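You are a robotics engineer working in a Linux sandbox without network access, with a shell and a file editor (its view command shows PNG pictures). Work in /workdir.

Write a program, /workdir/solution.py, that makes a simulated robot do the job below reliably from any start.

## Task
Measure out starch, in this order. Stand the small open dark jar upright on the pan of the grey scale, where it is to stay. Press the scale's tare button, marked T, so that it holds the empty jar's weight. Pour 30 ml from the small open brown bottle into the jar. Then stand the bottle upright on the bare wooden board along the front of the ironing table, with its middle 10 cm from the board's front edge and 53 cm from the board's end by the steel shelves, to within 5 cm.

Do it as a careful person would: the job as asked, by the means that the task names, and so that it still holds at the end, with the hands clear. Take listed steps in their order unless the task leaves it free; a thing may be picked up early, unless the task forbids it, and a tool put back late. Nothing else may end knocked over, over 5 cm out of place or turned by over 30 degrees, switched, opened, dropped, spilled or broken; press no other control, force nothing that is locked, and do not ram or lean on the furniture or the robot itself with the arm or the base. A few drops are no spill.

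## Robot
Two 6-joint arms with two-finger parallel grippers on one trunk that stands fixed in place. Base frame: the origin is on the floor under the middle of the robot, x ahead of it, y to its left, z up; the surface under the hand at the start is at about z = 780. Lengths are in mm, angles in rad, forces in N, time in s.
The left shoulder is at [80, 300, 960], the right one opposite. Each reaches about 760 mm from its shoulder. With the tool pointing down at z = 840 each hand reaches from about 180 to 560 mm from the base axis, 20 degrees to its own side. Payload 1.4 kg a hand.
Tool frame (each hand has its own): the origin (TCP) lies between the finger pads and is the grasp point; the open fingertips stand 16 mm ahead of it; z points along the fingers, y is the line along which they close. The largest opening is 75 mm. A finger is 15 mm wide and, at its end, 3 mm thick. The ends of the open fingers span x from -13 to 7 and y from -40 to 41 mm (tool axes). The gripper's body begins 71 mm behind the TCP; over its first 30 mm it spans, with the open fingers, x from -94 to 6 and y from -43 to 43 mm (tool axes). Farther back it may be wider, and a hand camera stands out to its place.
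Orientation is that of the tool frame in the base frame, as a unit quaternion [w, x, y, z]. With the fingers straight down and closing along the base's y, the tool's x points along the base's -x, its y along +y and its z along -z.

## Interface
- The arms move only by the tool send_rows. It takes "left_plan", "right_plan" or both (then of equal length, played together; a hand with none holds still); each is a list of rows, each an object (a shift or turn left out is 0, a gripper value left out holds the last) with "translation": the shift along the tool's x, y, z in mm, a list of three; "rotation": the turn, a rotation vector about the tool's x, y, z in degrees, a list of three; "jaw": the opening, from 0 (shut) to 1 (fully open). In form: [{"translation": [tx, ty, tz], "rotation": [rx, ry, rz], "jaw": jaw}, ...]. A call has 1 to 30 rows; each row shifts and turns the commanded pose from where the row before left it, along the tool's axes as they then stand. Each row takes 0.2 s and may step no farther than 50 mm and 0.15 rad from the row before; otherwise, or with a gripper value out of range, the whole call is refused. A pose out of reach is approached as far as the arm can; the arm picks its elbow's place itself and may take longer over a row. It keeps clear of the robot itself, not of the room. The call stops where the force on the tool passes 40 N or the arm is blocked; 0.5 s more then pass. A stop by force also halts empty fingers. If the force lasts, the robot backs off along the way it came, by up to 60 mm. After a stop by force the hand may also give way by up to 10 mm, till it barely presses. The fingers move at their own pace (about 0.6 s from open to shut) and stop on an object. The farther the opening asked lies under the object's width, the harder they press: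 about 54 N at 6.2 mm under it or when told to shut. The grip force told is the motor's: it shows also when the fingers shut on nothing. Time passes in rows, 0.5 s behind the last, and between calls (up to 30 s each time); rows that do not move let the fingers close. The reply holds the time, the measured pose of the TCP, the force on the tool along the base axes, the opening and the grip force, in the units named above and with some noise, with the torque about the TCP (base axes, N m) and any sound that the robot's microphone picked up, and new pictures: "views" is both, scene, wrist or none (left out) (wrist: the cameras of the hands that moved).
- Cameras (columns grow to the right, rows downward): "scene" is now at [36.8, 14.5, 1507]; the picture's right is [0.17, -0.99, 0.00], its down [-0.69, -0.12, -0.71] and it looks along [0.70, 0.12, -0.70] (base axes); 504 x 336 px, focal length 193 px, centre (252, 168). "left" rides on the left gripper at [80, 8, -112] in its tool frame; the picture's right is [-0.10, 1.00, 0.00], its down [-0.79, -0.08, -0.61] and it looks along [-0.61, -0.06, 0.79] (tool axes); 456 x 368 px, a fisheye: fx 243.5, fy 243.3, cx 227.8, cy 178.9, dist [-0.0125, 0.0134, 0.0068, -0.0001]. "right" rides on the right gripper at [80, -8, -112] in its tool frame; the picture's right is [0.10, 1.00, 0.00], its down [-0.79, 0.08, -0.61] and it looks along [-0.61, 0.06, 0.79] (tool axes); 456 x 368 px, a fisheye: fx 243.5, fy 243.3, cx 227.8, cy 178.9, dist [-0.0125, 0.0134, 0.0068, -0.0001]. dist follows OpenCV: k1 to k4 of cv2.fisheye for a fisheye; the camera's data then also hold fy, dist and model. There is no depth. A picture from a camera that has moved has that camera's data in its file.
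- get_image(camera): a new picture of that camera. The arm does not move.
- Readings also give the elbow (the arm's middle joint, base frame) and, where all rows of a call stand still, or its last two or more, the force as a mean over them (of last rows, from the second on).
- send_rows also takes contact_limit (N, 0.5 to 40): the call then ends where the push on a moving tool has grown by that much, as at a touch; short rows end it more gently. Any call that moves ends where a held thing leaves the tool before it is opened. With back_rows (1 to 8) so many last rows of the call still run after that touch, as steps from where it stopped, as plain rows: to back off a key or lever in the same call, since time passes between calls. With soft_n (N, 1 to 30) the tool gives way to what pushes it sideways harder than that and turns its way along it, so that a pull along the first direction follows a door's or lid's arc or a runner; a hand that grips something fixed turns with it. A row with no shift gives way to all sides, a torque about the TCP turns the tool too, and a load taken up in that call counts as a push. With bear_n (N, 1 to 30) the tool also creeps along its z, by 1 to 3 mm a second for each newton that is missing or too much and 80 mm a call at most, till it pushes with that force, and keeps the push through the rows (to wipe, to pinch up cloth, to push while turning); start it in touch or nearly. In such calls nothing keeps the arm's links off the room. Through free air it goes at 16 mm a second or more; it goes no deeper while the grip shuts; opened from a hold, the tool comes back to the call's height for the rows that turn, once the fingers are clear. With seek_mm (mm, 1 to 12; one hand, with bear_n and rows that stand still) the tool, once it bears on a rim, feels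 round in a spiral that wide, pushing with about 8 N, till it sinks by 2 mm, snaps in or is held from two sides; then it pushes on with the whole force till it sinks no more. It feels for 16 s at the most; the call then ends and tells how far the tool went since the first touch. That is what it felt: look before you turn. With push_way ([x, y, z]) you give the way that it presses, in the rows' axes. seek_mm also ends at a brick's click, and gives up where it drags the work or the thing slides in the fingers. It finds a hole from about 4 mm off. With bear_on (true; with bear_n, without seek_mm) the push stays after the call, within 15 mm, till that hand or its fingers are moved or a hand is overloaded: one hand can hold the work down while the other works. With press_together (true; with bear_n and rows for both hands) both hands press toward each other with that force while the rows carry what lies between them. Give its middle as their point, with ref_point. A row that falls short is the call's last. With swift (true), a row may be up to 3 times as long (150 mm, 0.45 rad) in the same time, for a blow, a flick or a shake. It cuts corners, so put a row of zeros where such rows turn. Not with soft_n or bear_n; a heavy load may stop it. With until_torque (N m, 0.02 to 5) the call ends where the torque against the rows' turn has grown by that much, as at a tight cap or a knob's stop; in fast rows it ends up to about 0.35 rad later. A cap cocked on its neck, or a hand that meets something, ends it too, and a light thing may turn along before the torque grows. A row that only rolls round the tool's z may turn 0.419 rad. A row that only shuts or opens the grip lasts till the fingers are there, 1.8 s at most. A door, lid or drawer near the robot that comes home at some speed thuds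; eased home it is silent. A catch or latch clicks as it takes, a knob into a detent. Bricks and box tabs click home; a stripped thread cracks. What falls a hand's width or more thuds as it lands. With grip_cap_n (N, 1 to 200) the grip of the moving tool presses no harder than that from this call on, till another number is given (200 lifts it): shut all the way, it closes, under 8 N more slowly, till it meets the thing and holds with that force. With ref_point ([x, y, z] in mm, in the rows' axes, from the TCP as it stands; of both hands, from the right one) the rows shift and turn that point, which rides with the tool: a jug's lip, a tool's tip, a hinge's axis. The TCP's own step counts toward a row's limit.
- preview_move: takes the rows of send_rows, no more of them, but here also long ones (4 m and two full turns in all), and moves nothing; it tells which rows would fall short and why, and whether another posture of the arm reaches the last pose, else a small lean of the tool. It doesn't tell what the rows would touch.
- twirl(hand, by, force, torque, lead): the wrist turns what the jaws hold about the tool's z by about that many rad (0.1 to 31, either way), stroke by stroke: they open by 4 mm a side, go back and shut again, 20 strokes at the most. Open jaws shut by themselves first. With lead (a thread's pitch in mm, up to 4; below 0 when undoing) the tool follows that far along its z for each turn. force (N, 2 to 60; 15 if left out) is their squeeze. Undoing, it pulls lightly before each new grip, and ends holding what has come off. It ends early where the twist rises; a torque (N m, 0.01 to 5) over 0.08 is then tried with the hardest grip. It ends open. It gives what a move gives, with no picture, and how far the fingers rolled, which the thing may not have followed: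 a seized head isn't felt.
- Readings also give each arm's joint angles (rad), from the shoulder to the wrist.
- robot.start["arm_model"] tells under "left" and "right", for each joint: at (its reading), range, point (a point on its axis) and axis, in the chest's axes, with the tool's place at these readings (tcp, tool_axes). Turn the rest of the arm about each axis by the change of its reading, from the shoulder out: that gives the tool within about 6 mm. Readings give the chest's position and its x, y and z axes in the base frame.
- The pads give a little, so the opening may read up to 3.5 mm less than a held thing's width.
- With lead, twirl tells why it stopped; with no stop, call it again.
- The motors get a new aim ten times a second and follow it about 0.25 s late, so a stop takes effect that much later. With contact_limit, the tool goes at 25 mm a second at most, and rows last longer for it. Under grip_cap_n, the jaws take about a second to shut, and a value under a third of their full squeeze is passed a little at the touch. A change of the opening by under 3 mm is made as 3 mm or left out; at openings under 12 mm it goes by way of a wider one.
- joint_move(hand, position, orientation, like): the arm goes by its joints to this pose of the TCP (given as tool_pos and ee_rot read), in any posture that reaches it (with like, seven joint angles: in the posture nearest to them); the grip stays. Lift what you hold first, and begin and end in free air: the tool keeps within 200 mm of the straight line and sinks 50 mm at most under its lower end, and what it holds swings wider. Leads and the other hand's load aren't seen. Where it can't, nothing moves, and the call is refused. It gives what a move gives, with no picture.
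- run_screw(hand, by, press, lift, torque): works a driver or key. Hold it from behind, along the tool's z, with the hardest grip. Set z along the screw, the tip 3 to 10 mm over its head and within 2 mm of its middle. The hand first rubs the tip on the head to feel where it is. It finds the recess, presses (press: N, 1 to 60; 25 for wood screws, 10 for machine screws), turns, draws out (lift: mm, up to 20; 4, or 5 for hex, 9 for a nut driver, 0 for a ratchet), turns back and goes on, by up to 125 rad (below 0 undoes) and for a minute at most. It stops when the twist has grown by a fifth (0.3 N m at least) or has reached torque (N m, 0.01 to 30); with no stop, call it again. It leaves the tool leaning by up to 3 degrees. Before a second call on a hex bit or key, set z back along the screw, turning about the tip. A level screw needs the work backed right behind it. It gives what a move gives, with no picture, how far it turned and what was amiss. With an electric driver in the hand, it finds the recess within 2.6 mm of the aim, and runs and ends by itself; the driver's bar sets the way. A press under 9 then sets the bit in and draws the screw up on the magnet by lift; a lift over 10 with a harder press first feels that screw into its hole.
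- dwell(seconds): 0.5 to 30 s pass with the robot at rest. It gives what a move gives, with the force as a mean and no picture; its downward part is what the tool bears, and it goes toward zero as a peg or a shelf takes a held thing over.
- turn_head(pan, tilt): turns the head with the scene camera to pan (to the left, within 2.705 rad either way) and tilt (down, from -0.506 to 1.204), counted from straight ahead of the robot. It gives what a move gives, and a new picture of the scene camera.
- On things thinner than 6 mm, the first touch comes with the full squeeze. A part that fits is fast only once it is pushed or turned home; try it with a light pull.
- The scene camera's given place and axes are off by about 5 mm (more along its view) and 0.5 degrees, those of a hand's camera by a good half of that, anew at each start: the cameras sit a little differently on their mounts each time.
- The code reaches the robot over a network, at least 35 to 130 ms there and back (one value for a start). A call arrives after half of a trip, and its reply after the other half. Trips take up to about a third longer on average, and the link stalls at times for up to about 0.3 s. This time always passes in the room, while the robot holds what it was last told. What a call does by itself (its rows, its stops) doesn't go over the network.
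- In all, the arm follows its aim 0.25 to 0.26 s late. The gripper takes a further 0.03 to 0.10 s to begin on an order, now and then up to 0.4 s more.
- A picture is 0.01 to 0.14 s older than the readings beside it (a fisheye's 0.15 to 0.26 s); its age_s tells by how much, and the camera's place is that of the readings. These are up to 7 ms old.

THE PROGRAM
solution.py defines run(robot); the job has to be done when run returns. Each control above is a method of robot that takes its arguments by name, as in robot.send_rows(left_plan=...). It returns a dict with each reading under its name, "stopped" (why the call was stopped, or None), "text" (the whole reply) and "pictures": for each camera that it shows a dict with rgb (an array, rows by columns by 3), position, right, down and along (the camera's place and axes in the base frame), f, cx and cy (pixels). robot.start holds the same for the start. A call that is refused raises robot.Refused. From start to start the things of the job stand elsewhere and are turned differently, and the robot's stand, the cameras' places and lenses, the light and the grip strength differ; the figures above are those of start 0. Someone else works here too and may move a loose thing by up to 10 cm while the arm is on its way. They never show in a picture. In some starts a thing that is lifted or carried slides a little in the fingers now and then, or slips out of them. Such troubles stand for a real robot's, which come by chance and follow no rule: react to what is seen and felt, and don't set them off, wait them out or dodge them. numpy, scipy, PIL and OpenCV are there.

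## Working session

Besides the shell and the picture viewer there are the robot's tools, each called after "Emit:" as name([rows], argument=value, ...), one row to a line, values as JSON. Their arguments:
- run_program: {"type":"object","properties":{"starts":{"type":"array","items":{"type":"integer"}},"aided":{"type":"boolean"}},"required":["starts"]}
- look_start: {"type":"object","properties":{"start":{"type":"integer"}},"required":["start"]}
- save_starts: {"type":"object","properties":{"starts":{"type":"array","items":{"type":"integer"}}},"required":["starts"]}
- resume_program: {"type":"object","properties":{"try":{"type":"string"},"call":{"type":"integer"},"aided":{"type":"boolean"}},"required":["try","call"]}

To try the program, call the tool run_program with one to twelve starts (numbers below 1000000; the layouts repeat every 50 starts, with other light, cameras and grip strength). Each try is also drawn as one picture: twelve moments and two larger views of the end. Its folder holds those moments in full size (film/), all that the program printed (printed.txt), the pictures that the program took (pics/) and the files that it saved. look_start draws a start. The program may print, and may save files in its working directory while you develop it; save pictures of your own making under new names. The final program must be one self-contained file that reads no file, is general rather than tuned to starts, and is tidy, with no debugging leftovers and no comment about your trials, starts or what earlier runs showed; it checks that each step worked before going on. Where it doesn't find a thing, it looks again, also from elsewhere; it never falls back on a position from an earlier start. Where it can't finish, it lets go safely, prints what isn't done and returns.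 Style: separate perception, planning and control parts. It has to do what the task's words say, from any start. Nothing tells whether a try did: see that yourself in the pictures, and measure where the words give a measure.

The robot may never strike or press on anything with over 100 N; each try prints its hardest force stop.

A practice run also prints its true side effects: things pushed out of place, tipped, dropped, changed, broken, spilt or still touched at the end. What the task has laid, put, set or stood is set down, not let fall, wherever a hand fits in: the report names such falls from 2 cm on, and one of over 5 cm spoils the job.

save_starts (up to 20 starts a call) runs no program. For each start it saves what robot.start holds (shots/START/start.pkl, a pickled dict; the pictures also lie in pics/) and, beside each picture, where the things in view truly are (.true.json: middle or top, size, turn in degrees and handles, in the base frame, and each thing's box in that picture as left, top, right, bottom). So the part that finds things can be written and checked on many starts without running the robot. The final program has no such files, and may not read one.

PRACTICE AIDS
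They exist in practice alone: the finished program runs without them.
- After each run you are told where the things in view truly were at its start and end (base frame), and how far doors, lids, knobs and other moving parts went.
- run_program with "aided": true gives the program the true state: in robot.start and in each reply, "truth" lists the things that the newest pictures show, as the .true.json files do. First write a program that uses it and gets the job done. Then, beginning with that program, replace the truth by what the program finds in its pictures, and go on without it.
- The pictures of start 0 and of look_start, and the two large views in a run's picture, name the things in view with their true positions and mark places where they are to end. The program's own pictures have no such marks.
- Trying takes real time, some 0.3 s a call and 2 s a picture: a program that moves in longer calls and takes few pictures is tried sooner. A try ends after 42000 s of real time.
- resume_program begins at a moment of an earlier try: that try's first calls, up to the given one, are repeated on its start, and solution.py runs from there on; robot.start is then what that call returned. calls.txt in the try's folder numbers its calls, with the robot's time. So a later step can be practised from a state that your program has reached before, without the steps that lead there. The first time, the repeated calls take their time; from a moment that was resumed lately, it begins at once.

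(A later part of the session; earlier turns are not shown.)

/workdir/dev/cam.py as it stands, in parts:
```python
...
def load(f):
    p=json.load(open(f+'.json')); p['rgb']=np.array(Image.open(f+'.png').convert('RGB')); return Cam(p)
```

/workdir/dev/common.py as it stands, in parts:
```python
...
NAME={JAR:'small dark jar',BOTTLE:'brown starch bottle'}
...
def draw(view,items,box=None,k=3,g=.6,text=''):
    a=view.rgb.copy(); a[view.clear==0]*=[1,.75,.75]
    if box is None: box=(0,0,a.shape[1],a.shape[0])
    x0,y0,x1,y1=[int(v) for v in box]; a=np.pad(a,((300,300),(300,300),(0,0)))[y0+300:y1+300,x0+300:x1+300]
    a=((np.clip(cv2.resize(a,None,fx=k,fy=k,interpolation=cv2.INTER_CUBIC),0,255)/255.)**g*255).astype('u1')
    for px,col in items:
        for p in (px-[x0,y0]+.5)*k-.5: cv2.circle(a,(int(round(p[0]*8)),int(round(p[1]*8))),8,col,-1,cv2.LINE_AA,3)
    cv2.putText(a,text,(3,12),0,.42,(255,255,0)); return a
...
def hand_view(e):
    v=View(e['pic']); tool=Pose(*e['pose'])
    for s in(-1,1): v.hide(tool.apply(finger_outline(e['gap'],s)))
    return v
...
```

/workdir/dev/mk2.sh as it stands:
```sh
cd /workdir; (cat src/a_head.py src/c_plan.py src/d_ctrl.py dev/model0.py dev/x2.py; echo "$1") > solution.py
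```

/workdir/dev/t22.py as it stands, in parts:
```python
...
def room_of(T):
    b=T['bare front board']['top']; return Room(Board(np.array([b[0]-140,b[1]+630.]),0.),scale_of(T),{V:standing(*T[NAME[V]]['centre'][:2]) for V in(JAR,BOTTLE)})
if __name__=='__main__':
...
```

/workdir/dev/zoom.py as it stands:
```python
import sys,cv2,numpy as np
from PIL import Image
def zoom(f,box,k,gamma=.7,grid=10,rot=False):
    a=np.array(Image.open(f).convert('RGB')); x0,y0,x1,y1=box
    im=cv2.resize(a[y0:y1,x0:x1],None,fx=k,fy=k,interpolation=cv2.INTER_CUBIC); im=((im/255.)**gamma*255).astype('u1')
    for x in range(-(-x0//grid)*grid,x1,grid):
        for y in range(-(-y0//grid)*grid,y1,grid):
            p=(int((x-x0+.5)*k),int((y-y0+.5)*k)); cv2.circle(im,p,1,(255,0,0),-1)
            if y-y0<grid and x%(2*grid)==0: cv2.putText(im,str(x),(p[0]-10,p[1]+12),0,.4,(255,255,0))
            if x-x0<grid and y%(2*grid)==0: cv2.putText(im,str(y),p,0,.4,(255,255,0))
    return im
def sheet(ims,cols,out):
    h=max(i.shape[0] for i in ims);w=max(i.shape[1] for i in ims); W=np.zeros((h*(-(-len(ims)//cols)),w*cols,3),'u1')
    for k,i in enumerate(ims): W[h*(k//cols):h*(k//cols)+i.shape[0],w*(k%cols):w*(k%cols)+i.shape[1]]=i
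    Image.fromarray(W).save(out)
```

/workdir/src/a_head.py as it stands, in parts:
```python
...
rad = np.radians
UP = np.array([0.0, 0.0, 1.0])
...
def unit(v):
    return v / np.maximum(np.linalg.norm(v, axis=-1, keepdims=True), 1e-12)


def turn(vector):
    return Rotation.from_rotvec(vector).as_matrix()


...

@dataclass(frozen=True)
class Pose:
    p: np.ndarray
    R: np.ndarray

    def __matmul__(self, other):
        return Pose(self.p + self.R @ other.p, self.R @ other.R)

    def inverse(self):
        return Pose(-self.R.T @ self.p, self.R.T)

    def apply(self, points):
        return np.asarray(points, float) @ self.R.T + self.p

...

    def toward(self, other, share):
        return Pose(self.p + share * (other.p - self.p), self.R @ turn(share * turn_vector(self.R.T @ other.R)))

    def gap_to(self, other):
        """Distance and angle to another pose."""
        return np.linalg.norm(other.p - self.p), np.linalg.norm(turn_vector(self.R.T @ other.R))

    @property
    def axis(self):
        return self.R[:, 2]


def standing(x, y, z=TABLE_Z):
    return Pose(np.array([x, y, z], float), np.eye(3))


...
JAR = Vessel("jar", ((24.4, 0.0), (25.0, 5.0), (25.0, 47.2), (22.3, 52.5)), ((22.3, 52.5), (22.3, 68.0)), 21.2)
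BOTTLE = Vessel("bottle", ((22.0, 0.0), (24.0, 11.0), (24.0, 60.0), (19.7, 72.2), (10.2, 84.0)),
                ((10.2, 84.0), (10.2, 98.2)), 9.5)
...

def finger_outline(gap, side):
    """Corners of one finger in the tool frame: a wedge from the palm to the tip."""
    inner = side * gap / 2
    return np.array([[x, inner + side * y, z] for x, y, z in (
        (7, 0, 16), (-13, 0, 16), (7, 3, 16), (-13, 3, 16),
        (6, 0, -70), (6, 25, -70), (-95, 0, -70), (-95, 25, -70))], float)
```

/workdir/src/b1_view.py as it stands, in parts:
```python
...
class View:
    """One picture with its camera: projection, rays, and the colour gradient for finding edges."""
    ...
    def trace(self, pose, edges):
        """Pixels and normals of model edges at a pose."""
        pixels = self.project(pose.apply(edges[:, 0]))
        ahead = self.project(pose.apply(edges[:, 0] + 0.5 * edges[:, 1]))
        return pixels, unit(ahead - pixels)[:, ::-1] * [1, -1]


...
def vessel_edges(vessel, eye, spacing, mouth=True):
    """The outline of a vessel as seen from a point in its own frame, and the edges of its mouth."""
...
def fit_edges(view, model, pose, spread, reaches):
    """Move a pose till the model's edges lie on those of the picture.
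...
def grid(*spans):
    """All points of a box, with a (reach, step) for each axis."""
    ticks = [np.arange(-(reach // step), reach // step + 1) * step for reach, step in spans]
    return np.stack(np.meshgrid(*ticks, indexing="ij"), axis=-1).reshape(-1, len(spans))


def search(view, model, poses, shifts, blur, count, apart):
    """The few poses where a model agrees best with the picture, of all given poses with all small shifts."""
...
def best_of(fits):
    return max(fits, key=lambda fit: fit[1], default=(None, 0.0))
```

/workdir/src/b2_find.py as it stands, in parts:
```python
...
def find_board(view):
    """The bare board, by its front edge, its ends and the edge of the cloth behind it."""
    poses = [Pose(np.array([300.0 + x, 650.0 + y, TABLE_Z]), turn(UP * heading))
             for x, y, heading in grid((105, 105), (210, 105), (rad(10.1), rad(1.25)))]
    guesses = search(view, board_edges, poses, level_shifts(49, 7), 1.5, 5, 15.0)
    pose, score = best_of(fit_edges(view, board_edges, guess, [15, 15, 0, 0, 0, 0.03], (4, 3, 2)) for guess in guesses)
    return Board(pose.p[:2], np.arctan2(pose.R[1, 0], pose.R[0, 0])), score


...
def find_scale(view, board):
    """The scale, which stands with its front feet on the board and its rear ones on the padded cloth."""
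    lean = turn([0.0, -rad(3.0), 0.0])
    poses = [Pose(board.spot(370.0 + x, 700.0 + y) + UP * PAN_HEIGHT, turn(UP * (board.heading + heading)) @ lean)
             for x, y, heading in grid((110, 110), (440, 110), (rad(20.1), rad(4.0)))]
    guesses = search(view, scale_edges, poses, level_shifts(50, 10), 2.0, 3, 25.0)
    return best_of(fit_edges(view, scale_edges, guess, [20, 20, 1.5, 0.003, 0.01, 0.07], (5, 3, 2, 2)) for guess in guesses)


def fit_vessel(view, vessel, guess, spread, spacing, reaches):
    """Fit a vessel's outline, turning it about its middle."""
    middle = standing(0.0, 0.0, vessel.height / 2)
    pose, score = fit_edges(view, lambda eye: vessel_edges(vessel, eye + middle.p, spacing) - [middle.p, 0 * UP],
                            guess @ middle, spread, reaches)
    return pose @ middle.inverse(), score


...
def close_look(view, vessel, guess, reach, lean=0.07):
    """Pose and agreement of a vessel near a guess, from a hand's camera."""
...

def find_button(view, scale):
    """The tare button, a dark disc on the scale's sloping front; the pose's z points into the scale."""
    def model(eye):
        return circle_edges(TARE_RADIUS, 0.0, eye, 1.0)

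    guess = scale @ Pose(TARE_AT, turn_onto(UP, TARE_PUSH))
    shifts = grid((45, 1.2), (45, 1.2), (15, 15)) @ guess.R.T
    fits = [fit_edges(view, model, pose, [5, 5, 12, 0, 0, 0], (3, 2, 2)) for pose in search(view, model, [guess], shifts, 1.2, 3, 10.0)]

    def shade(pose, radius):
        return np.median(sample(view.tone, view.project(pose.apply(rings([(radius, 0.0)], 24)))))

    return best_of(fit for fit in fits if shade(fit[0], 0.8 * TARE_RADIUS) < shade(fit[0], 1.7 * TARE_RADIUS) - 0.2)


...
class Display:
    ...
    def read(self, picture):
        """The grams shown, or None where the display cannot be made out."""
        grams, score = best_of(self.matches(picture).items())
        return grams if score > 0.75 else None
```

```bash
cd /workdir && python3 - <<'EOF'
p='src/a_head.py'; s=open(p).read()
old=s[s.index('@dataclass(frozen=True)\nclass Board'):s.index('def finger_outline')]
s=s.replace(old,'''@dataclass(frozen=True)
class Board:
    """The bare board; its frame has the origin at the front corner by the shelves and x to the back."""
    pose: Pose
    depth = 285.0
    length = 1260.0

    def spot(self, from_front, from_end):
        return self.pose.apply([from_front, -from_end, 0.0])


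''')
s=s.replace('''    @property
    def axis(self):
        return self.R[:, 2]
''','''    def level_distance(self, other):
        return float(np.linalg.norm((other.p - self.p)[:2]))

    @property
    def axis(self):
        return self.R[:, 2]
''')
open(p,'w').write(s)

p='src/b2_find.py'; s=open(p).read()
s=s.replace('''    pose, score = best_of(fit_edges(view, board_edges, guess, [15, 15, 0, 0, 0, 0.03], (4, 3, 2)) for guess in guesses)
    return Board(pose.p[:2], np.arctan2(pose.R[1, 0], pose.R[0, 0])), score
''','''    return best_of(fit_edges(view, board_edges, guess, [15, 15, 0, 0, 0, 0.03], (4, 3, 2)) for guess in guesses)
''')
s=s.replace("turn(UP * (board.heading + heading)) @ lean","board.pose.R @ turn(UP * heading) @ lean")
s=s.replace('''def find_button(view, scale):''','''def find_held(view, vessel, tool, guess):
    """A vessel's pose in the tool frame; it may have slid, or swung about the line along which the fingers close."""
    swings = [tool @ Pose(np.zeros(3), turn([0.0, angle, 0.0])) @ guess for angle in rad(np.arange(-24.0, 25.0, 6.0))]
    shifts = grid((18, 1.5), (2, 2), (18, 1.5)) @ tool.R.T
    guesses = search(view, lambda eye: vessel_edges(vessel, eye, 4.5), swings, shifts, 1.6, 4, 3.0)
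    pose, score = best_of(fit_vessel(view, vessel, g, [6, 3, 6, 0.02, 0.1, 0], 2.5, (4, 3, 2, 2))
                          for g in [tool @ guess, *guesses])
    return tool.inverse() @ pose, score


def find_button(view, scale):''')
open(p,'w').write(s)
p='dev/t22.py'; s=open(p).read()
s=s.replace("Board(np.array([b[0]-140,b[1]+630.]),0.)","Board(standing(b[0]-140,b[1]+630.))")
open(p,'w').write(s)
EOF
cd dev; cat > t24.py <<'EOF'
from common import *
def gripped(tool,foot):
    local=tool.inverse()@foot; z=unit(local.axis*[1,0,1]); y=np.array([0,1.,0])
    return Pose(local.p,np.column_stack([np.cross(y,z),y,z]))
ims=[]
for s in (0,9,13,17):
    L=pickle.load(open(f'../runs/005_start{s}/log.pkl','rb'))
    for e in L:
        if e['cam']=='scene': continue
        V=JAR if 'jar' in e['tag'] else BOTTLE; tool=Pose(*e['pose'])
        if e['tag'].startswith('at'):
            foot,sc=close_look(hand_view(e),V,standing(*e['truth'][NAME[V]]['centre'][:2]),15); g=gripped(tool,foot); print(s,e['tag'],g.p,'%.1f %.2f'%(np.degrees(np.arctan2(g.axis[0],-g.axis[2])),sc))
        if e['tag'].split()[0] in('shut','held','over','prepour','pour64','pour72','pour88'):
            t=time.time(); v=View(e['pic']); h,sc=find_held(v,V,tool,g)
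            print('    ',e['tag'],h.p,'%.1f %.1f %.2f'%(np.degrees(np.arctan2(h.axis[0],-h.axis[2])),np.degrees(h.axis[1]),sc),'top',h.apply(UP*V.height),'%.1fs'%(time.time()-t))
EOF
python3 t24.py
```

```text
0 at jar [27.3 -7.9 32.5] -45.0 0.70
     shut jar [29.1 -4.5 31.7] -39.8 -1.5 0.48 top [-14.4  -6.2 -20.6] 0.5s
     held jar [26.9 -3.  33.7] -40.1 -1.0 0.59 top [-16.9  -4.2 -18.3] 0.4s
     over jar [28.  -2.9 32.4] -41.1 -0.2 0.74 top [-16.7  -3.1 -18.9] 0.5s
0 at bottle [25.3  2.  42. ] -32.7 0.74
     shut bottle [26.1  2.5 41.6] -35.1 -1.0 0.71 top [-30.4   0.8 -38.7] 0.4s
     held bottle [26.2  2.6 41.9] -35.2 -1.1 0.71 top [-30.4   0.7 -38.4] 0.4s
     over bottle [26.7  1.7 42.4] -35.6 -0.7 0.72 top [-30.4   0.5 -37.5] 0.4s
0 at bottle [-20.4  -4.7  28.7] 38.6 0.69
     shut bottle [-21.9  -2.9  33.2] 38.4 -0.0 0.63 top [ 39.1  -3.  -43.8] 0.4s
     held bottle [-21.6  -2.9  32.7] 38.4 0.1 0.65 top [ 39.4  -2.8 -44.3] 0.4s
     prepour [-20.6  -1.6  31.7] 38.0 -1.2 0.64 top [ 39.9  -3.6 -45.7] 0.4s
     pour64 [-20.   -2.3  30.7] 38.1 -0.6 0.66 top [ 40.6  -3.3 -46.7] 0.4s
     pour72 [-19.6  -2.3  31.1] 38.0 -0.5 0.67 top [ 40.9  -3.2 -46.3] 0.4s
     pour88 [-20.4  -1.7  30.5] 38.7 -0.8 0.60 top [ 41.   -3.1 -46.2] 0.4s
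     over bottle [-21.6  -1.2  32.6] 38.3 -1.1 0.60 top [ 39.3  -3.  -44.4] 0.4s
9 at jar [28.3  3.3 28. ] -44.1 0.71
     shut jar [24.4  3.1 27.8] -40.8 -2.7 0.71 top [-19.9  -0.1 -23.6] 0.4s
     held jar [24.4  2.6 27.7] -41.4 -1.9 0.72 top [-20.5   0.3 -23.3] 0.4s
     over jar [24.3  3.1 27.9] -40.5 -2.3 0.74 top [-19.9   0.3 -23.8] 0.4s
9 at bottle [15.4  0.8 42.2] -29.3 0.74
     shut bottle [17.   1.4 42. ] -32.9 1.0 0.66 top [-36.3   3.1 -40.4] 0.4s
     held bottle [17.3  1.4 42.1] -32.9 1.3 0.68 top [-36.    3.7 -40.3] 0.4s
     over bottle [16.8  1.1 42.4] -33.3 1.2 0.72 top [-37.1   3.1 -39.7] 0.4s
9 at bottle [-20.5   2.1  28.6] 38.5 0.60
     shut bottle [-21.7   3.   28.3] 38.8 0.9 0.61 top [ 39.8   4.6 -48.2] 0.6s
     held bottle [-22.6   1.2  28.3] 39.1 2.2 0.64 top [ 39.4   4.9 -47.8] 0.5s
     prepour [-20.3   2.5  29.2] 38.1 1.3 0.65 top [ 40.2   4.7 -48.1] 0.5s
     pour64 [-20.6   2.9  29.9] 38.1 1.2 0.64 top [ 39.9   4.9 -47.4] 0.5s
     pour72 [-20.8   3.6  27.7] 39.0 0.9 0.66 top [ 41.    5.1 -48.5] 0.5s
     pour88 [-21.8   3.4  29.5] 38.7 0.7 0.65 top [ 39.7   4.6 -47.1] 0.5s
     over bottle [-21.    3.5  30.9] 37.7 0.6 0.58 top [ 39.1   4.5 -46.8] 0.8s
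13 at jar [24.3  5.9 24.8] -46.5 0.74
     shut jar [26.5  2.1 23.2] -50.6 -0.2 0.43 top [-26.1   1.9 -20. ] 0.5s
     held jar [28.1  3.5 21.9] -54.6 -0.0 0.41 top [-27.3   3.4 -17.5] 0.4s
     over jar [14.8  2.9 30.2] -32.1 -0.5 0.50 top [-21.3   2.4 -27.5] 0.4s
13 at bottle [19.3 -2.3 41.1] -30.2 0.71
     shut bottle [19.6 -0.8 41.8] -32.6 0.2 0.65 top [-33.3  -0.4 -40.9] 0.5s
     held bottle [20.1 -2.2 41.5] -33.7 1.0 0.65 top [-34.4  -0.4 -40.2] 0.4s
     over bottle [19.  -1.8 42.9] -32.1 0.8 0.68 top [-33.1  -0.4 -40.3] 0.4s
13 at bottle [-24.9  -3.6  23. ] 39.4 0.66
     shut bottle [-29.7   0.3  29.4] 39.0 -0.6 0.46 top [ 32.1  -0.7 -46.9] 0.5s
     held bottle [-25.1  -2.3  22.1] 39.4 2.0 0.64 top [ 37.2   1.  -53.8] 0.5s
     prepour [-12.9  -1.4  33. ] 20.8 0.4 0.43 top [ 21.9  -0.7 -58.8] 0.4s
     pour64 [-12.9  -0.4  33.6] 18.2 -1.0 0.39 top [ 17.9  -2.1 -59.7] 0.4s
     pour72 [-33.   -2.2  17.8] 44.7 0.4 0.37 top [ 36.1  -1.5 -52. ] 0.5s
     pour88 [-22.5  -1.   29.3] 34.8 0.2 0.43 top [ 33.5  -0.7 -51.4] 0.5s
     over bottle [-17.9  -0.3  38. ] 20.5 -1.1 0.41 top [ 16.5  -2.1 -54. ] 0.5s
17 at jar [33.5 -2.1 39.7] -45.8 0.73
     shut jar [32.4  1.8 40.7] -43.4 -1.2 0.66 top [-14.4   0.4  -8.7] 0.5s
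     held jar [33.5  1.1 39.8] -45.6 -0.7 0.67 top [-15.2   0.2  -7.7] 0.4s
     over jar [32.5  1.1 41.2] -44.5 0.5 0.74 top [-15.2   1.7  -7.3] 0.5s
17 at bottle [17.8  1.8 37.3] -28.6 0.72
     shut bottle [17.4 -0.5 37. ] -29.5 0.4 0.64 top [-31.    0.1 -48.4] 1.0s
     held bottle [17.9 -0.6 36.6] -30.6 0.7 0.67 top [-32.1   0.6 -47.9] 1.0s
     over bottle [17.6 -0.8 37.1] -30.7 0.5 0.69 top [-32.5   0.1 -47.3] 1.0s
17 at bottle [-17.4   3.9  35.8] 36.7 0.65
     shut bottle [-17.3   1.2  42. ] 34.3 -0.0 0.60 top [ 38.    1.2 -39.1] 0.5s
     held bottle [-18.    1.6  41.1] 35.0 -0.4 0.62 top [ 38.3   0.9 -39.3] 0.5s
     prepour [-19.4   4.3  41.1] 36.5 -1.9 0.60 top [ 39.    1.  -37.8] 0.5s
     pour64 [-16.1   1.7  39.4] 35.2 -0.2 0.68 top [ 40.5   1.4 -40.9] 0.5s
     pour72 [-16.    1.3  39.7] 34.9 -0.2 0.70 top [ 40.2   1.  -40.8] 0.5s
     pour88 [-16.4   1.7  37.8] 35.8 -0.4 0.64 top [ 41.1   1.  -41.9] 0.5s
     over bottle [-18.1   2.3  42.5] 34.5 -0.5 0.58 top [ 37.5   1.4 -38.4] 0.5s
```

```bash
cd /workdir/dev && cat > t25.py <<'EOF'
from common import *
def gripped(tool,foot):
    local=tool.inverse()@foot; z=unit(local.axis*[1,0,1]); y=np.array([0,1.,0])
    return Pose(local.p,np.column_stack([np.cross(y,z),y,z]))
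ims=[]
L=pickle.load(open(f'../runs/005_start13/log.pkl','rb'))
for i,e in enumerate(L):
    if e['cam']=='scene' or 14<i<23: continue
    V=JAR if 'jar' in e['tag'] else BOTTLE; tool=Pose(*e['pose']); v=View(e['pic'])
    if e['tag'].startswith('at'):
        foot,sc=close_look(hand_view(e),V,standing(*e['truth'][NAME[V]]['centre'][:2]),15); g=h=gripped(tool,foot)
    elif e['tag'].split()[0] in('shut','held','over','prepour','pour72'): h,sc=find_held(v,V,tool,g)
    else: continue
    px=v.trace(tool@h,vessel_edges(V,(tool@h).local(v.pose.p),4.))[0]
    ims.append(draw(v,[(px,(0,255,0))],(150,70,330,250),2,text=e['tag']+' %.2f'%sc+str(e['truth'].get(NAME[V],{}).get('tilt'))))
sheet(ims,5,'../v/a.png')
EOF
python3 t25.py && grep -n "lifted\|shut\|over" ../runs/005_start13/printed.txt | cut -c1-160
```

```text
7:r shut t 28.0 [567.9 150.3 824.6] F [-0.9 -1.8  0.8] gap 47.0 52.1  []
8:snap 4 shut jar right {'jar': ([571.0, 146.0, 814.0], 0), 'bot': ([440.0, 256.0, 829.0], 0)}
9:r lifted t 33.7 [572.3 151.5 877.3] F [-4.  -4.6  0.7] gap 47.0 52.2  []
11:r over t 43.0 [ 631.8 -191.   968.5] F [-8.3 -1.7 -3.5] gap 47.0 52.4  []
12:snap 6 over jar right {'jar': ([633.0, -191.0, 961.0], 1), 'bot': ([440.0, 256.0, 829.0], 0)}
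28:snap 10 tare70shut right {'jar': ([639.0, -190.0, 924.0], 3), 'bot': ([440.0, 256.0, 829.0], 0)}
47:l shut t 109.5 [441.6 255.4 828.2] F [-2.9  0.6  0.6] gap 44.7 51.7  []
48:snap 18 shut bottle left {'jar': ([639.0, -190.0, 924.0], 3), 'bot': ([440.0, 256.0, 829.0], 0)}
49:l lifted t 112.7 [441.9 255.9 863.8] F [-0.2 -0.3 -3.9] gap 44.7 51.2  []
51:l over t 116.7 [444.1 119.5 862.5] F [-3.8  1.5 -0.5] gap 44.7 51.6  []
52:snap 20 over bottle left {'jar': ([639.0, -190.0, 924.0], 3), 'bot': ([444.0, 123.0, 862.0], 1)}
69:r shut t 160.0 [449.6 118.8 819.6] F [-1.8 -5.1 -0.3] gap 45.8 50.8  []
70:snap 27 shut bottle right {'jar': ([639.0, -190.0, 924.0], 3), 'bot': ([450.0, 119.0, 830.0], 2)}
71:r lifted t 163.3 [450.2 119.  856. ] F [ 4.7 11.5 -2.2] gap 45.8 51.7  []
158:r over t 301.5 [445.5 119.5 858.8] F [ -6.2 -12.9  -0.3] gap 45.5 50.9  []
159:snap 88 over bottle right {'jar': ([636.0, -192.0, 924.0], 3), 'bot': ([445.0, 121.0, 870.0], 3)}
```

View /workdir/v/a.png

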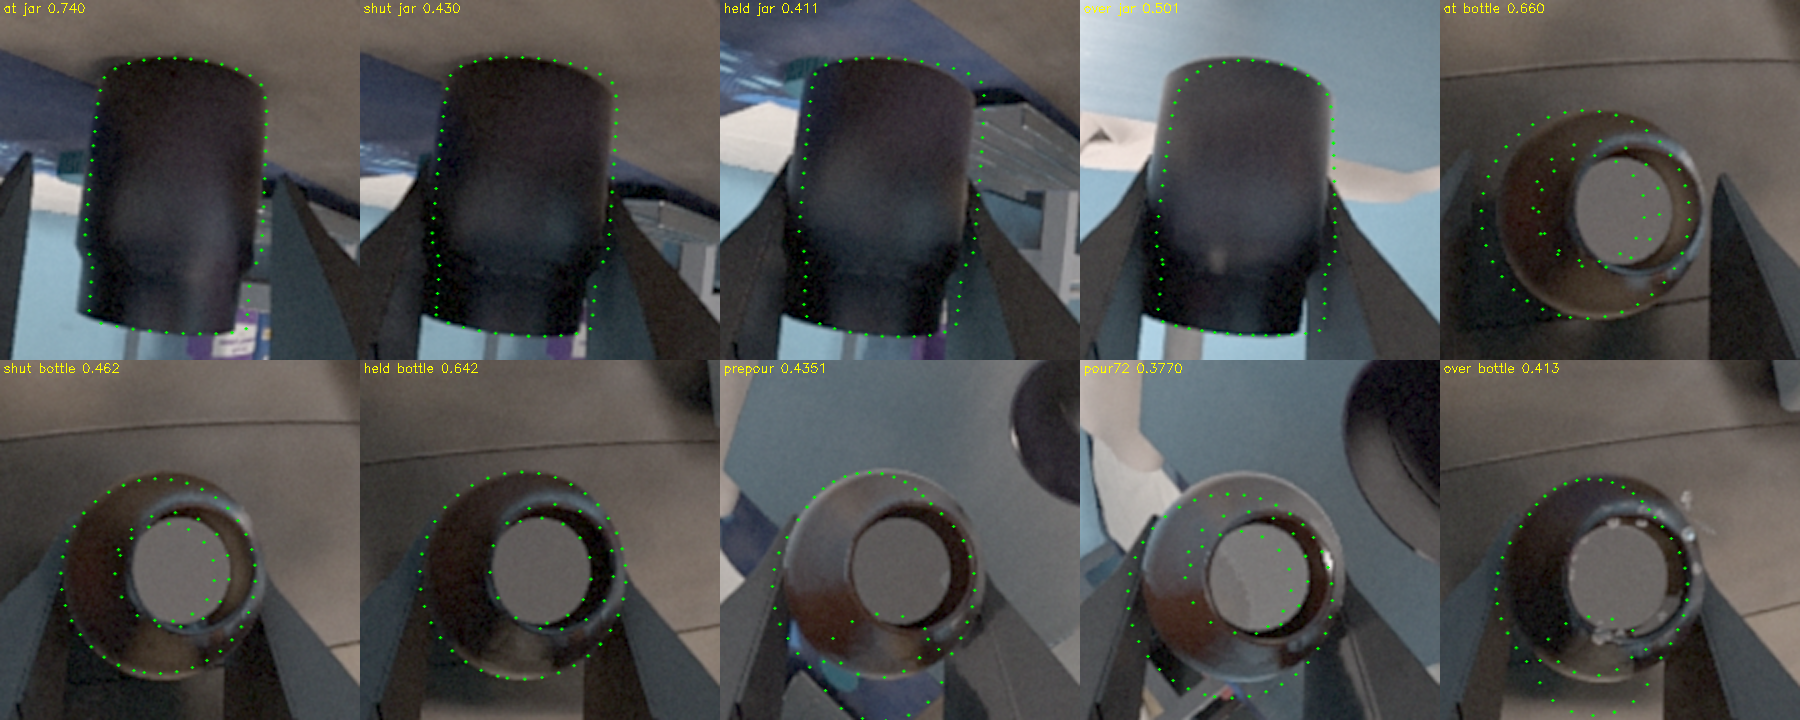

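```bash
cd /workdir && sed -i 's/shifts = grid((18, 1.5), (2, 2), (18, 1.5)) @ tool.R.T/shifts = grid((18, 1.8), (5.4, 1.8), (18, 1.8)) @ tool.R.T/' src/b2_find.py && cd dev && sed -i 's/return Pose(local.p,np.column_stack/return Pose(local.p*[1,0,1],np.column_stack/' t24.py t25.py && python3 t24.py | grep -A9 "^13\|^0 at jar" | cut -c1-100
```

```text
0 at jar [27.3 -0.  32.5] -45.0 0.70
     shut jar [28.3 -2.3 31.6] -41.6 -0.4 0.68 top [-16.9  -2.8 -19.2] 0.5s
     held jar [29.  -2.7 30.5] -43.3 0.0 0.66 top [-17.7  -2.7 -19. ] 0.5s
     over jar [29.3 -3.  30.4] -43.7 -0.0 0.75 top [-17.6  -3.  -18.8] 0.4s
0 at bottle [25.3  0.  42. ] -32.7 0.74
     shut bottle [26.2  2.5 41.5] -35.3 -1.0 0.71 top [-30.6   0.7 -38.6] 0.7s
     held bottle [26.3  2.6 41.8] -35.3 -1.1 0.71 top [-30.4   0.7 -38.3] 0.5s
     over bottle [26.6  1.6 42.4] -35.2 -0.6 0.72 top [-29.9   0.6 -37.9] 0.8s
0 at bottle [-20.4  -0.   28.7] 38.6 0.69
     shut bottle [-22.   -2.9  33.3] 38.4 -0.0 0.63 top [ 39.   -3.  -43.6] 0.5s
--
13 at jar [24.3  0.  24.8] -46.5 0.74
     shut jar [21.5  1.  23.7] -38.6 -2.2 0.64 top [-20.9  -1.6 -29.4] 0.5s
     held jar [22.2  0.5 24.3] -42.6 -1.5 0.69 top [-23.8  -1.3 -25.7] 0.8s
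     over jar [20.5  0.1 24.1] -40.8 -1.8 0.72 top [-23.9  -2.  -27.3] 0.5s
13 at bottle [19.3 -0.  41.1] -30.2 0.71
     shut bottle [19.6 -1.  42.1] -32.6 0.4 0.65 top [-33.3  -0.3 -40.6] 0.6s
     held bottle [18.6 -2.2 43.5] -29.5 0.9 0.65 top [-29.9  -0.6 -41.9] 0.6s
     over bottle [18.9 -1.8 42.9] -31.9 0.8 0.68 top [-33.   -0.4 -40.4] 0.5s
13 at bottle [-24.9  -0.   23. ] 39.4 0.66
     shut bottle [-26.2  -0.1  23.2] 40.0 1.2 0.62 top [ 36.9   1.9 -52. ] 0.5s
     held bottle [-26.4  -0.   25.9] 38.8 0.8 0.66 top [ 35.2   1.3 -50.6] 0.6s
     prepour [-24.8   0.3  25. ] 39.0 1.0 0.64 top [ 37.    2.  -51.3] 0.5s
     pour64 [-22.5   0.9  26.6] 36.1 0.5 0.68 top [ 35.4   1.9 -52.7] 0.5s
     pour72 [-21.5   0.7  26.1] 35.7 0.5 0.66 top [ 35.7   1.5 -53.7] 0.5s
     pour88 [-27.    2.   26.1] 39.2 -0.0 0.65 top [ 35.1   2.  -49.9] 0.5s
     over bottle [-25.8   1.4  27.3] 37.8 0.0 0.63 top [ 34.4   1.5 -50.3] 0.5s
17 at jar [33.5 -0.  39.7] -45.8 0.73
     shut jar [32.9  1.7 40.3] -44.9 -1.0 0.65 top [-15.    0.5  -7.9] 0.5s
```

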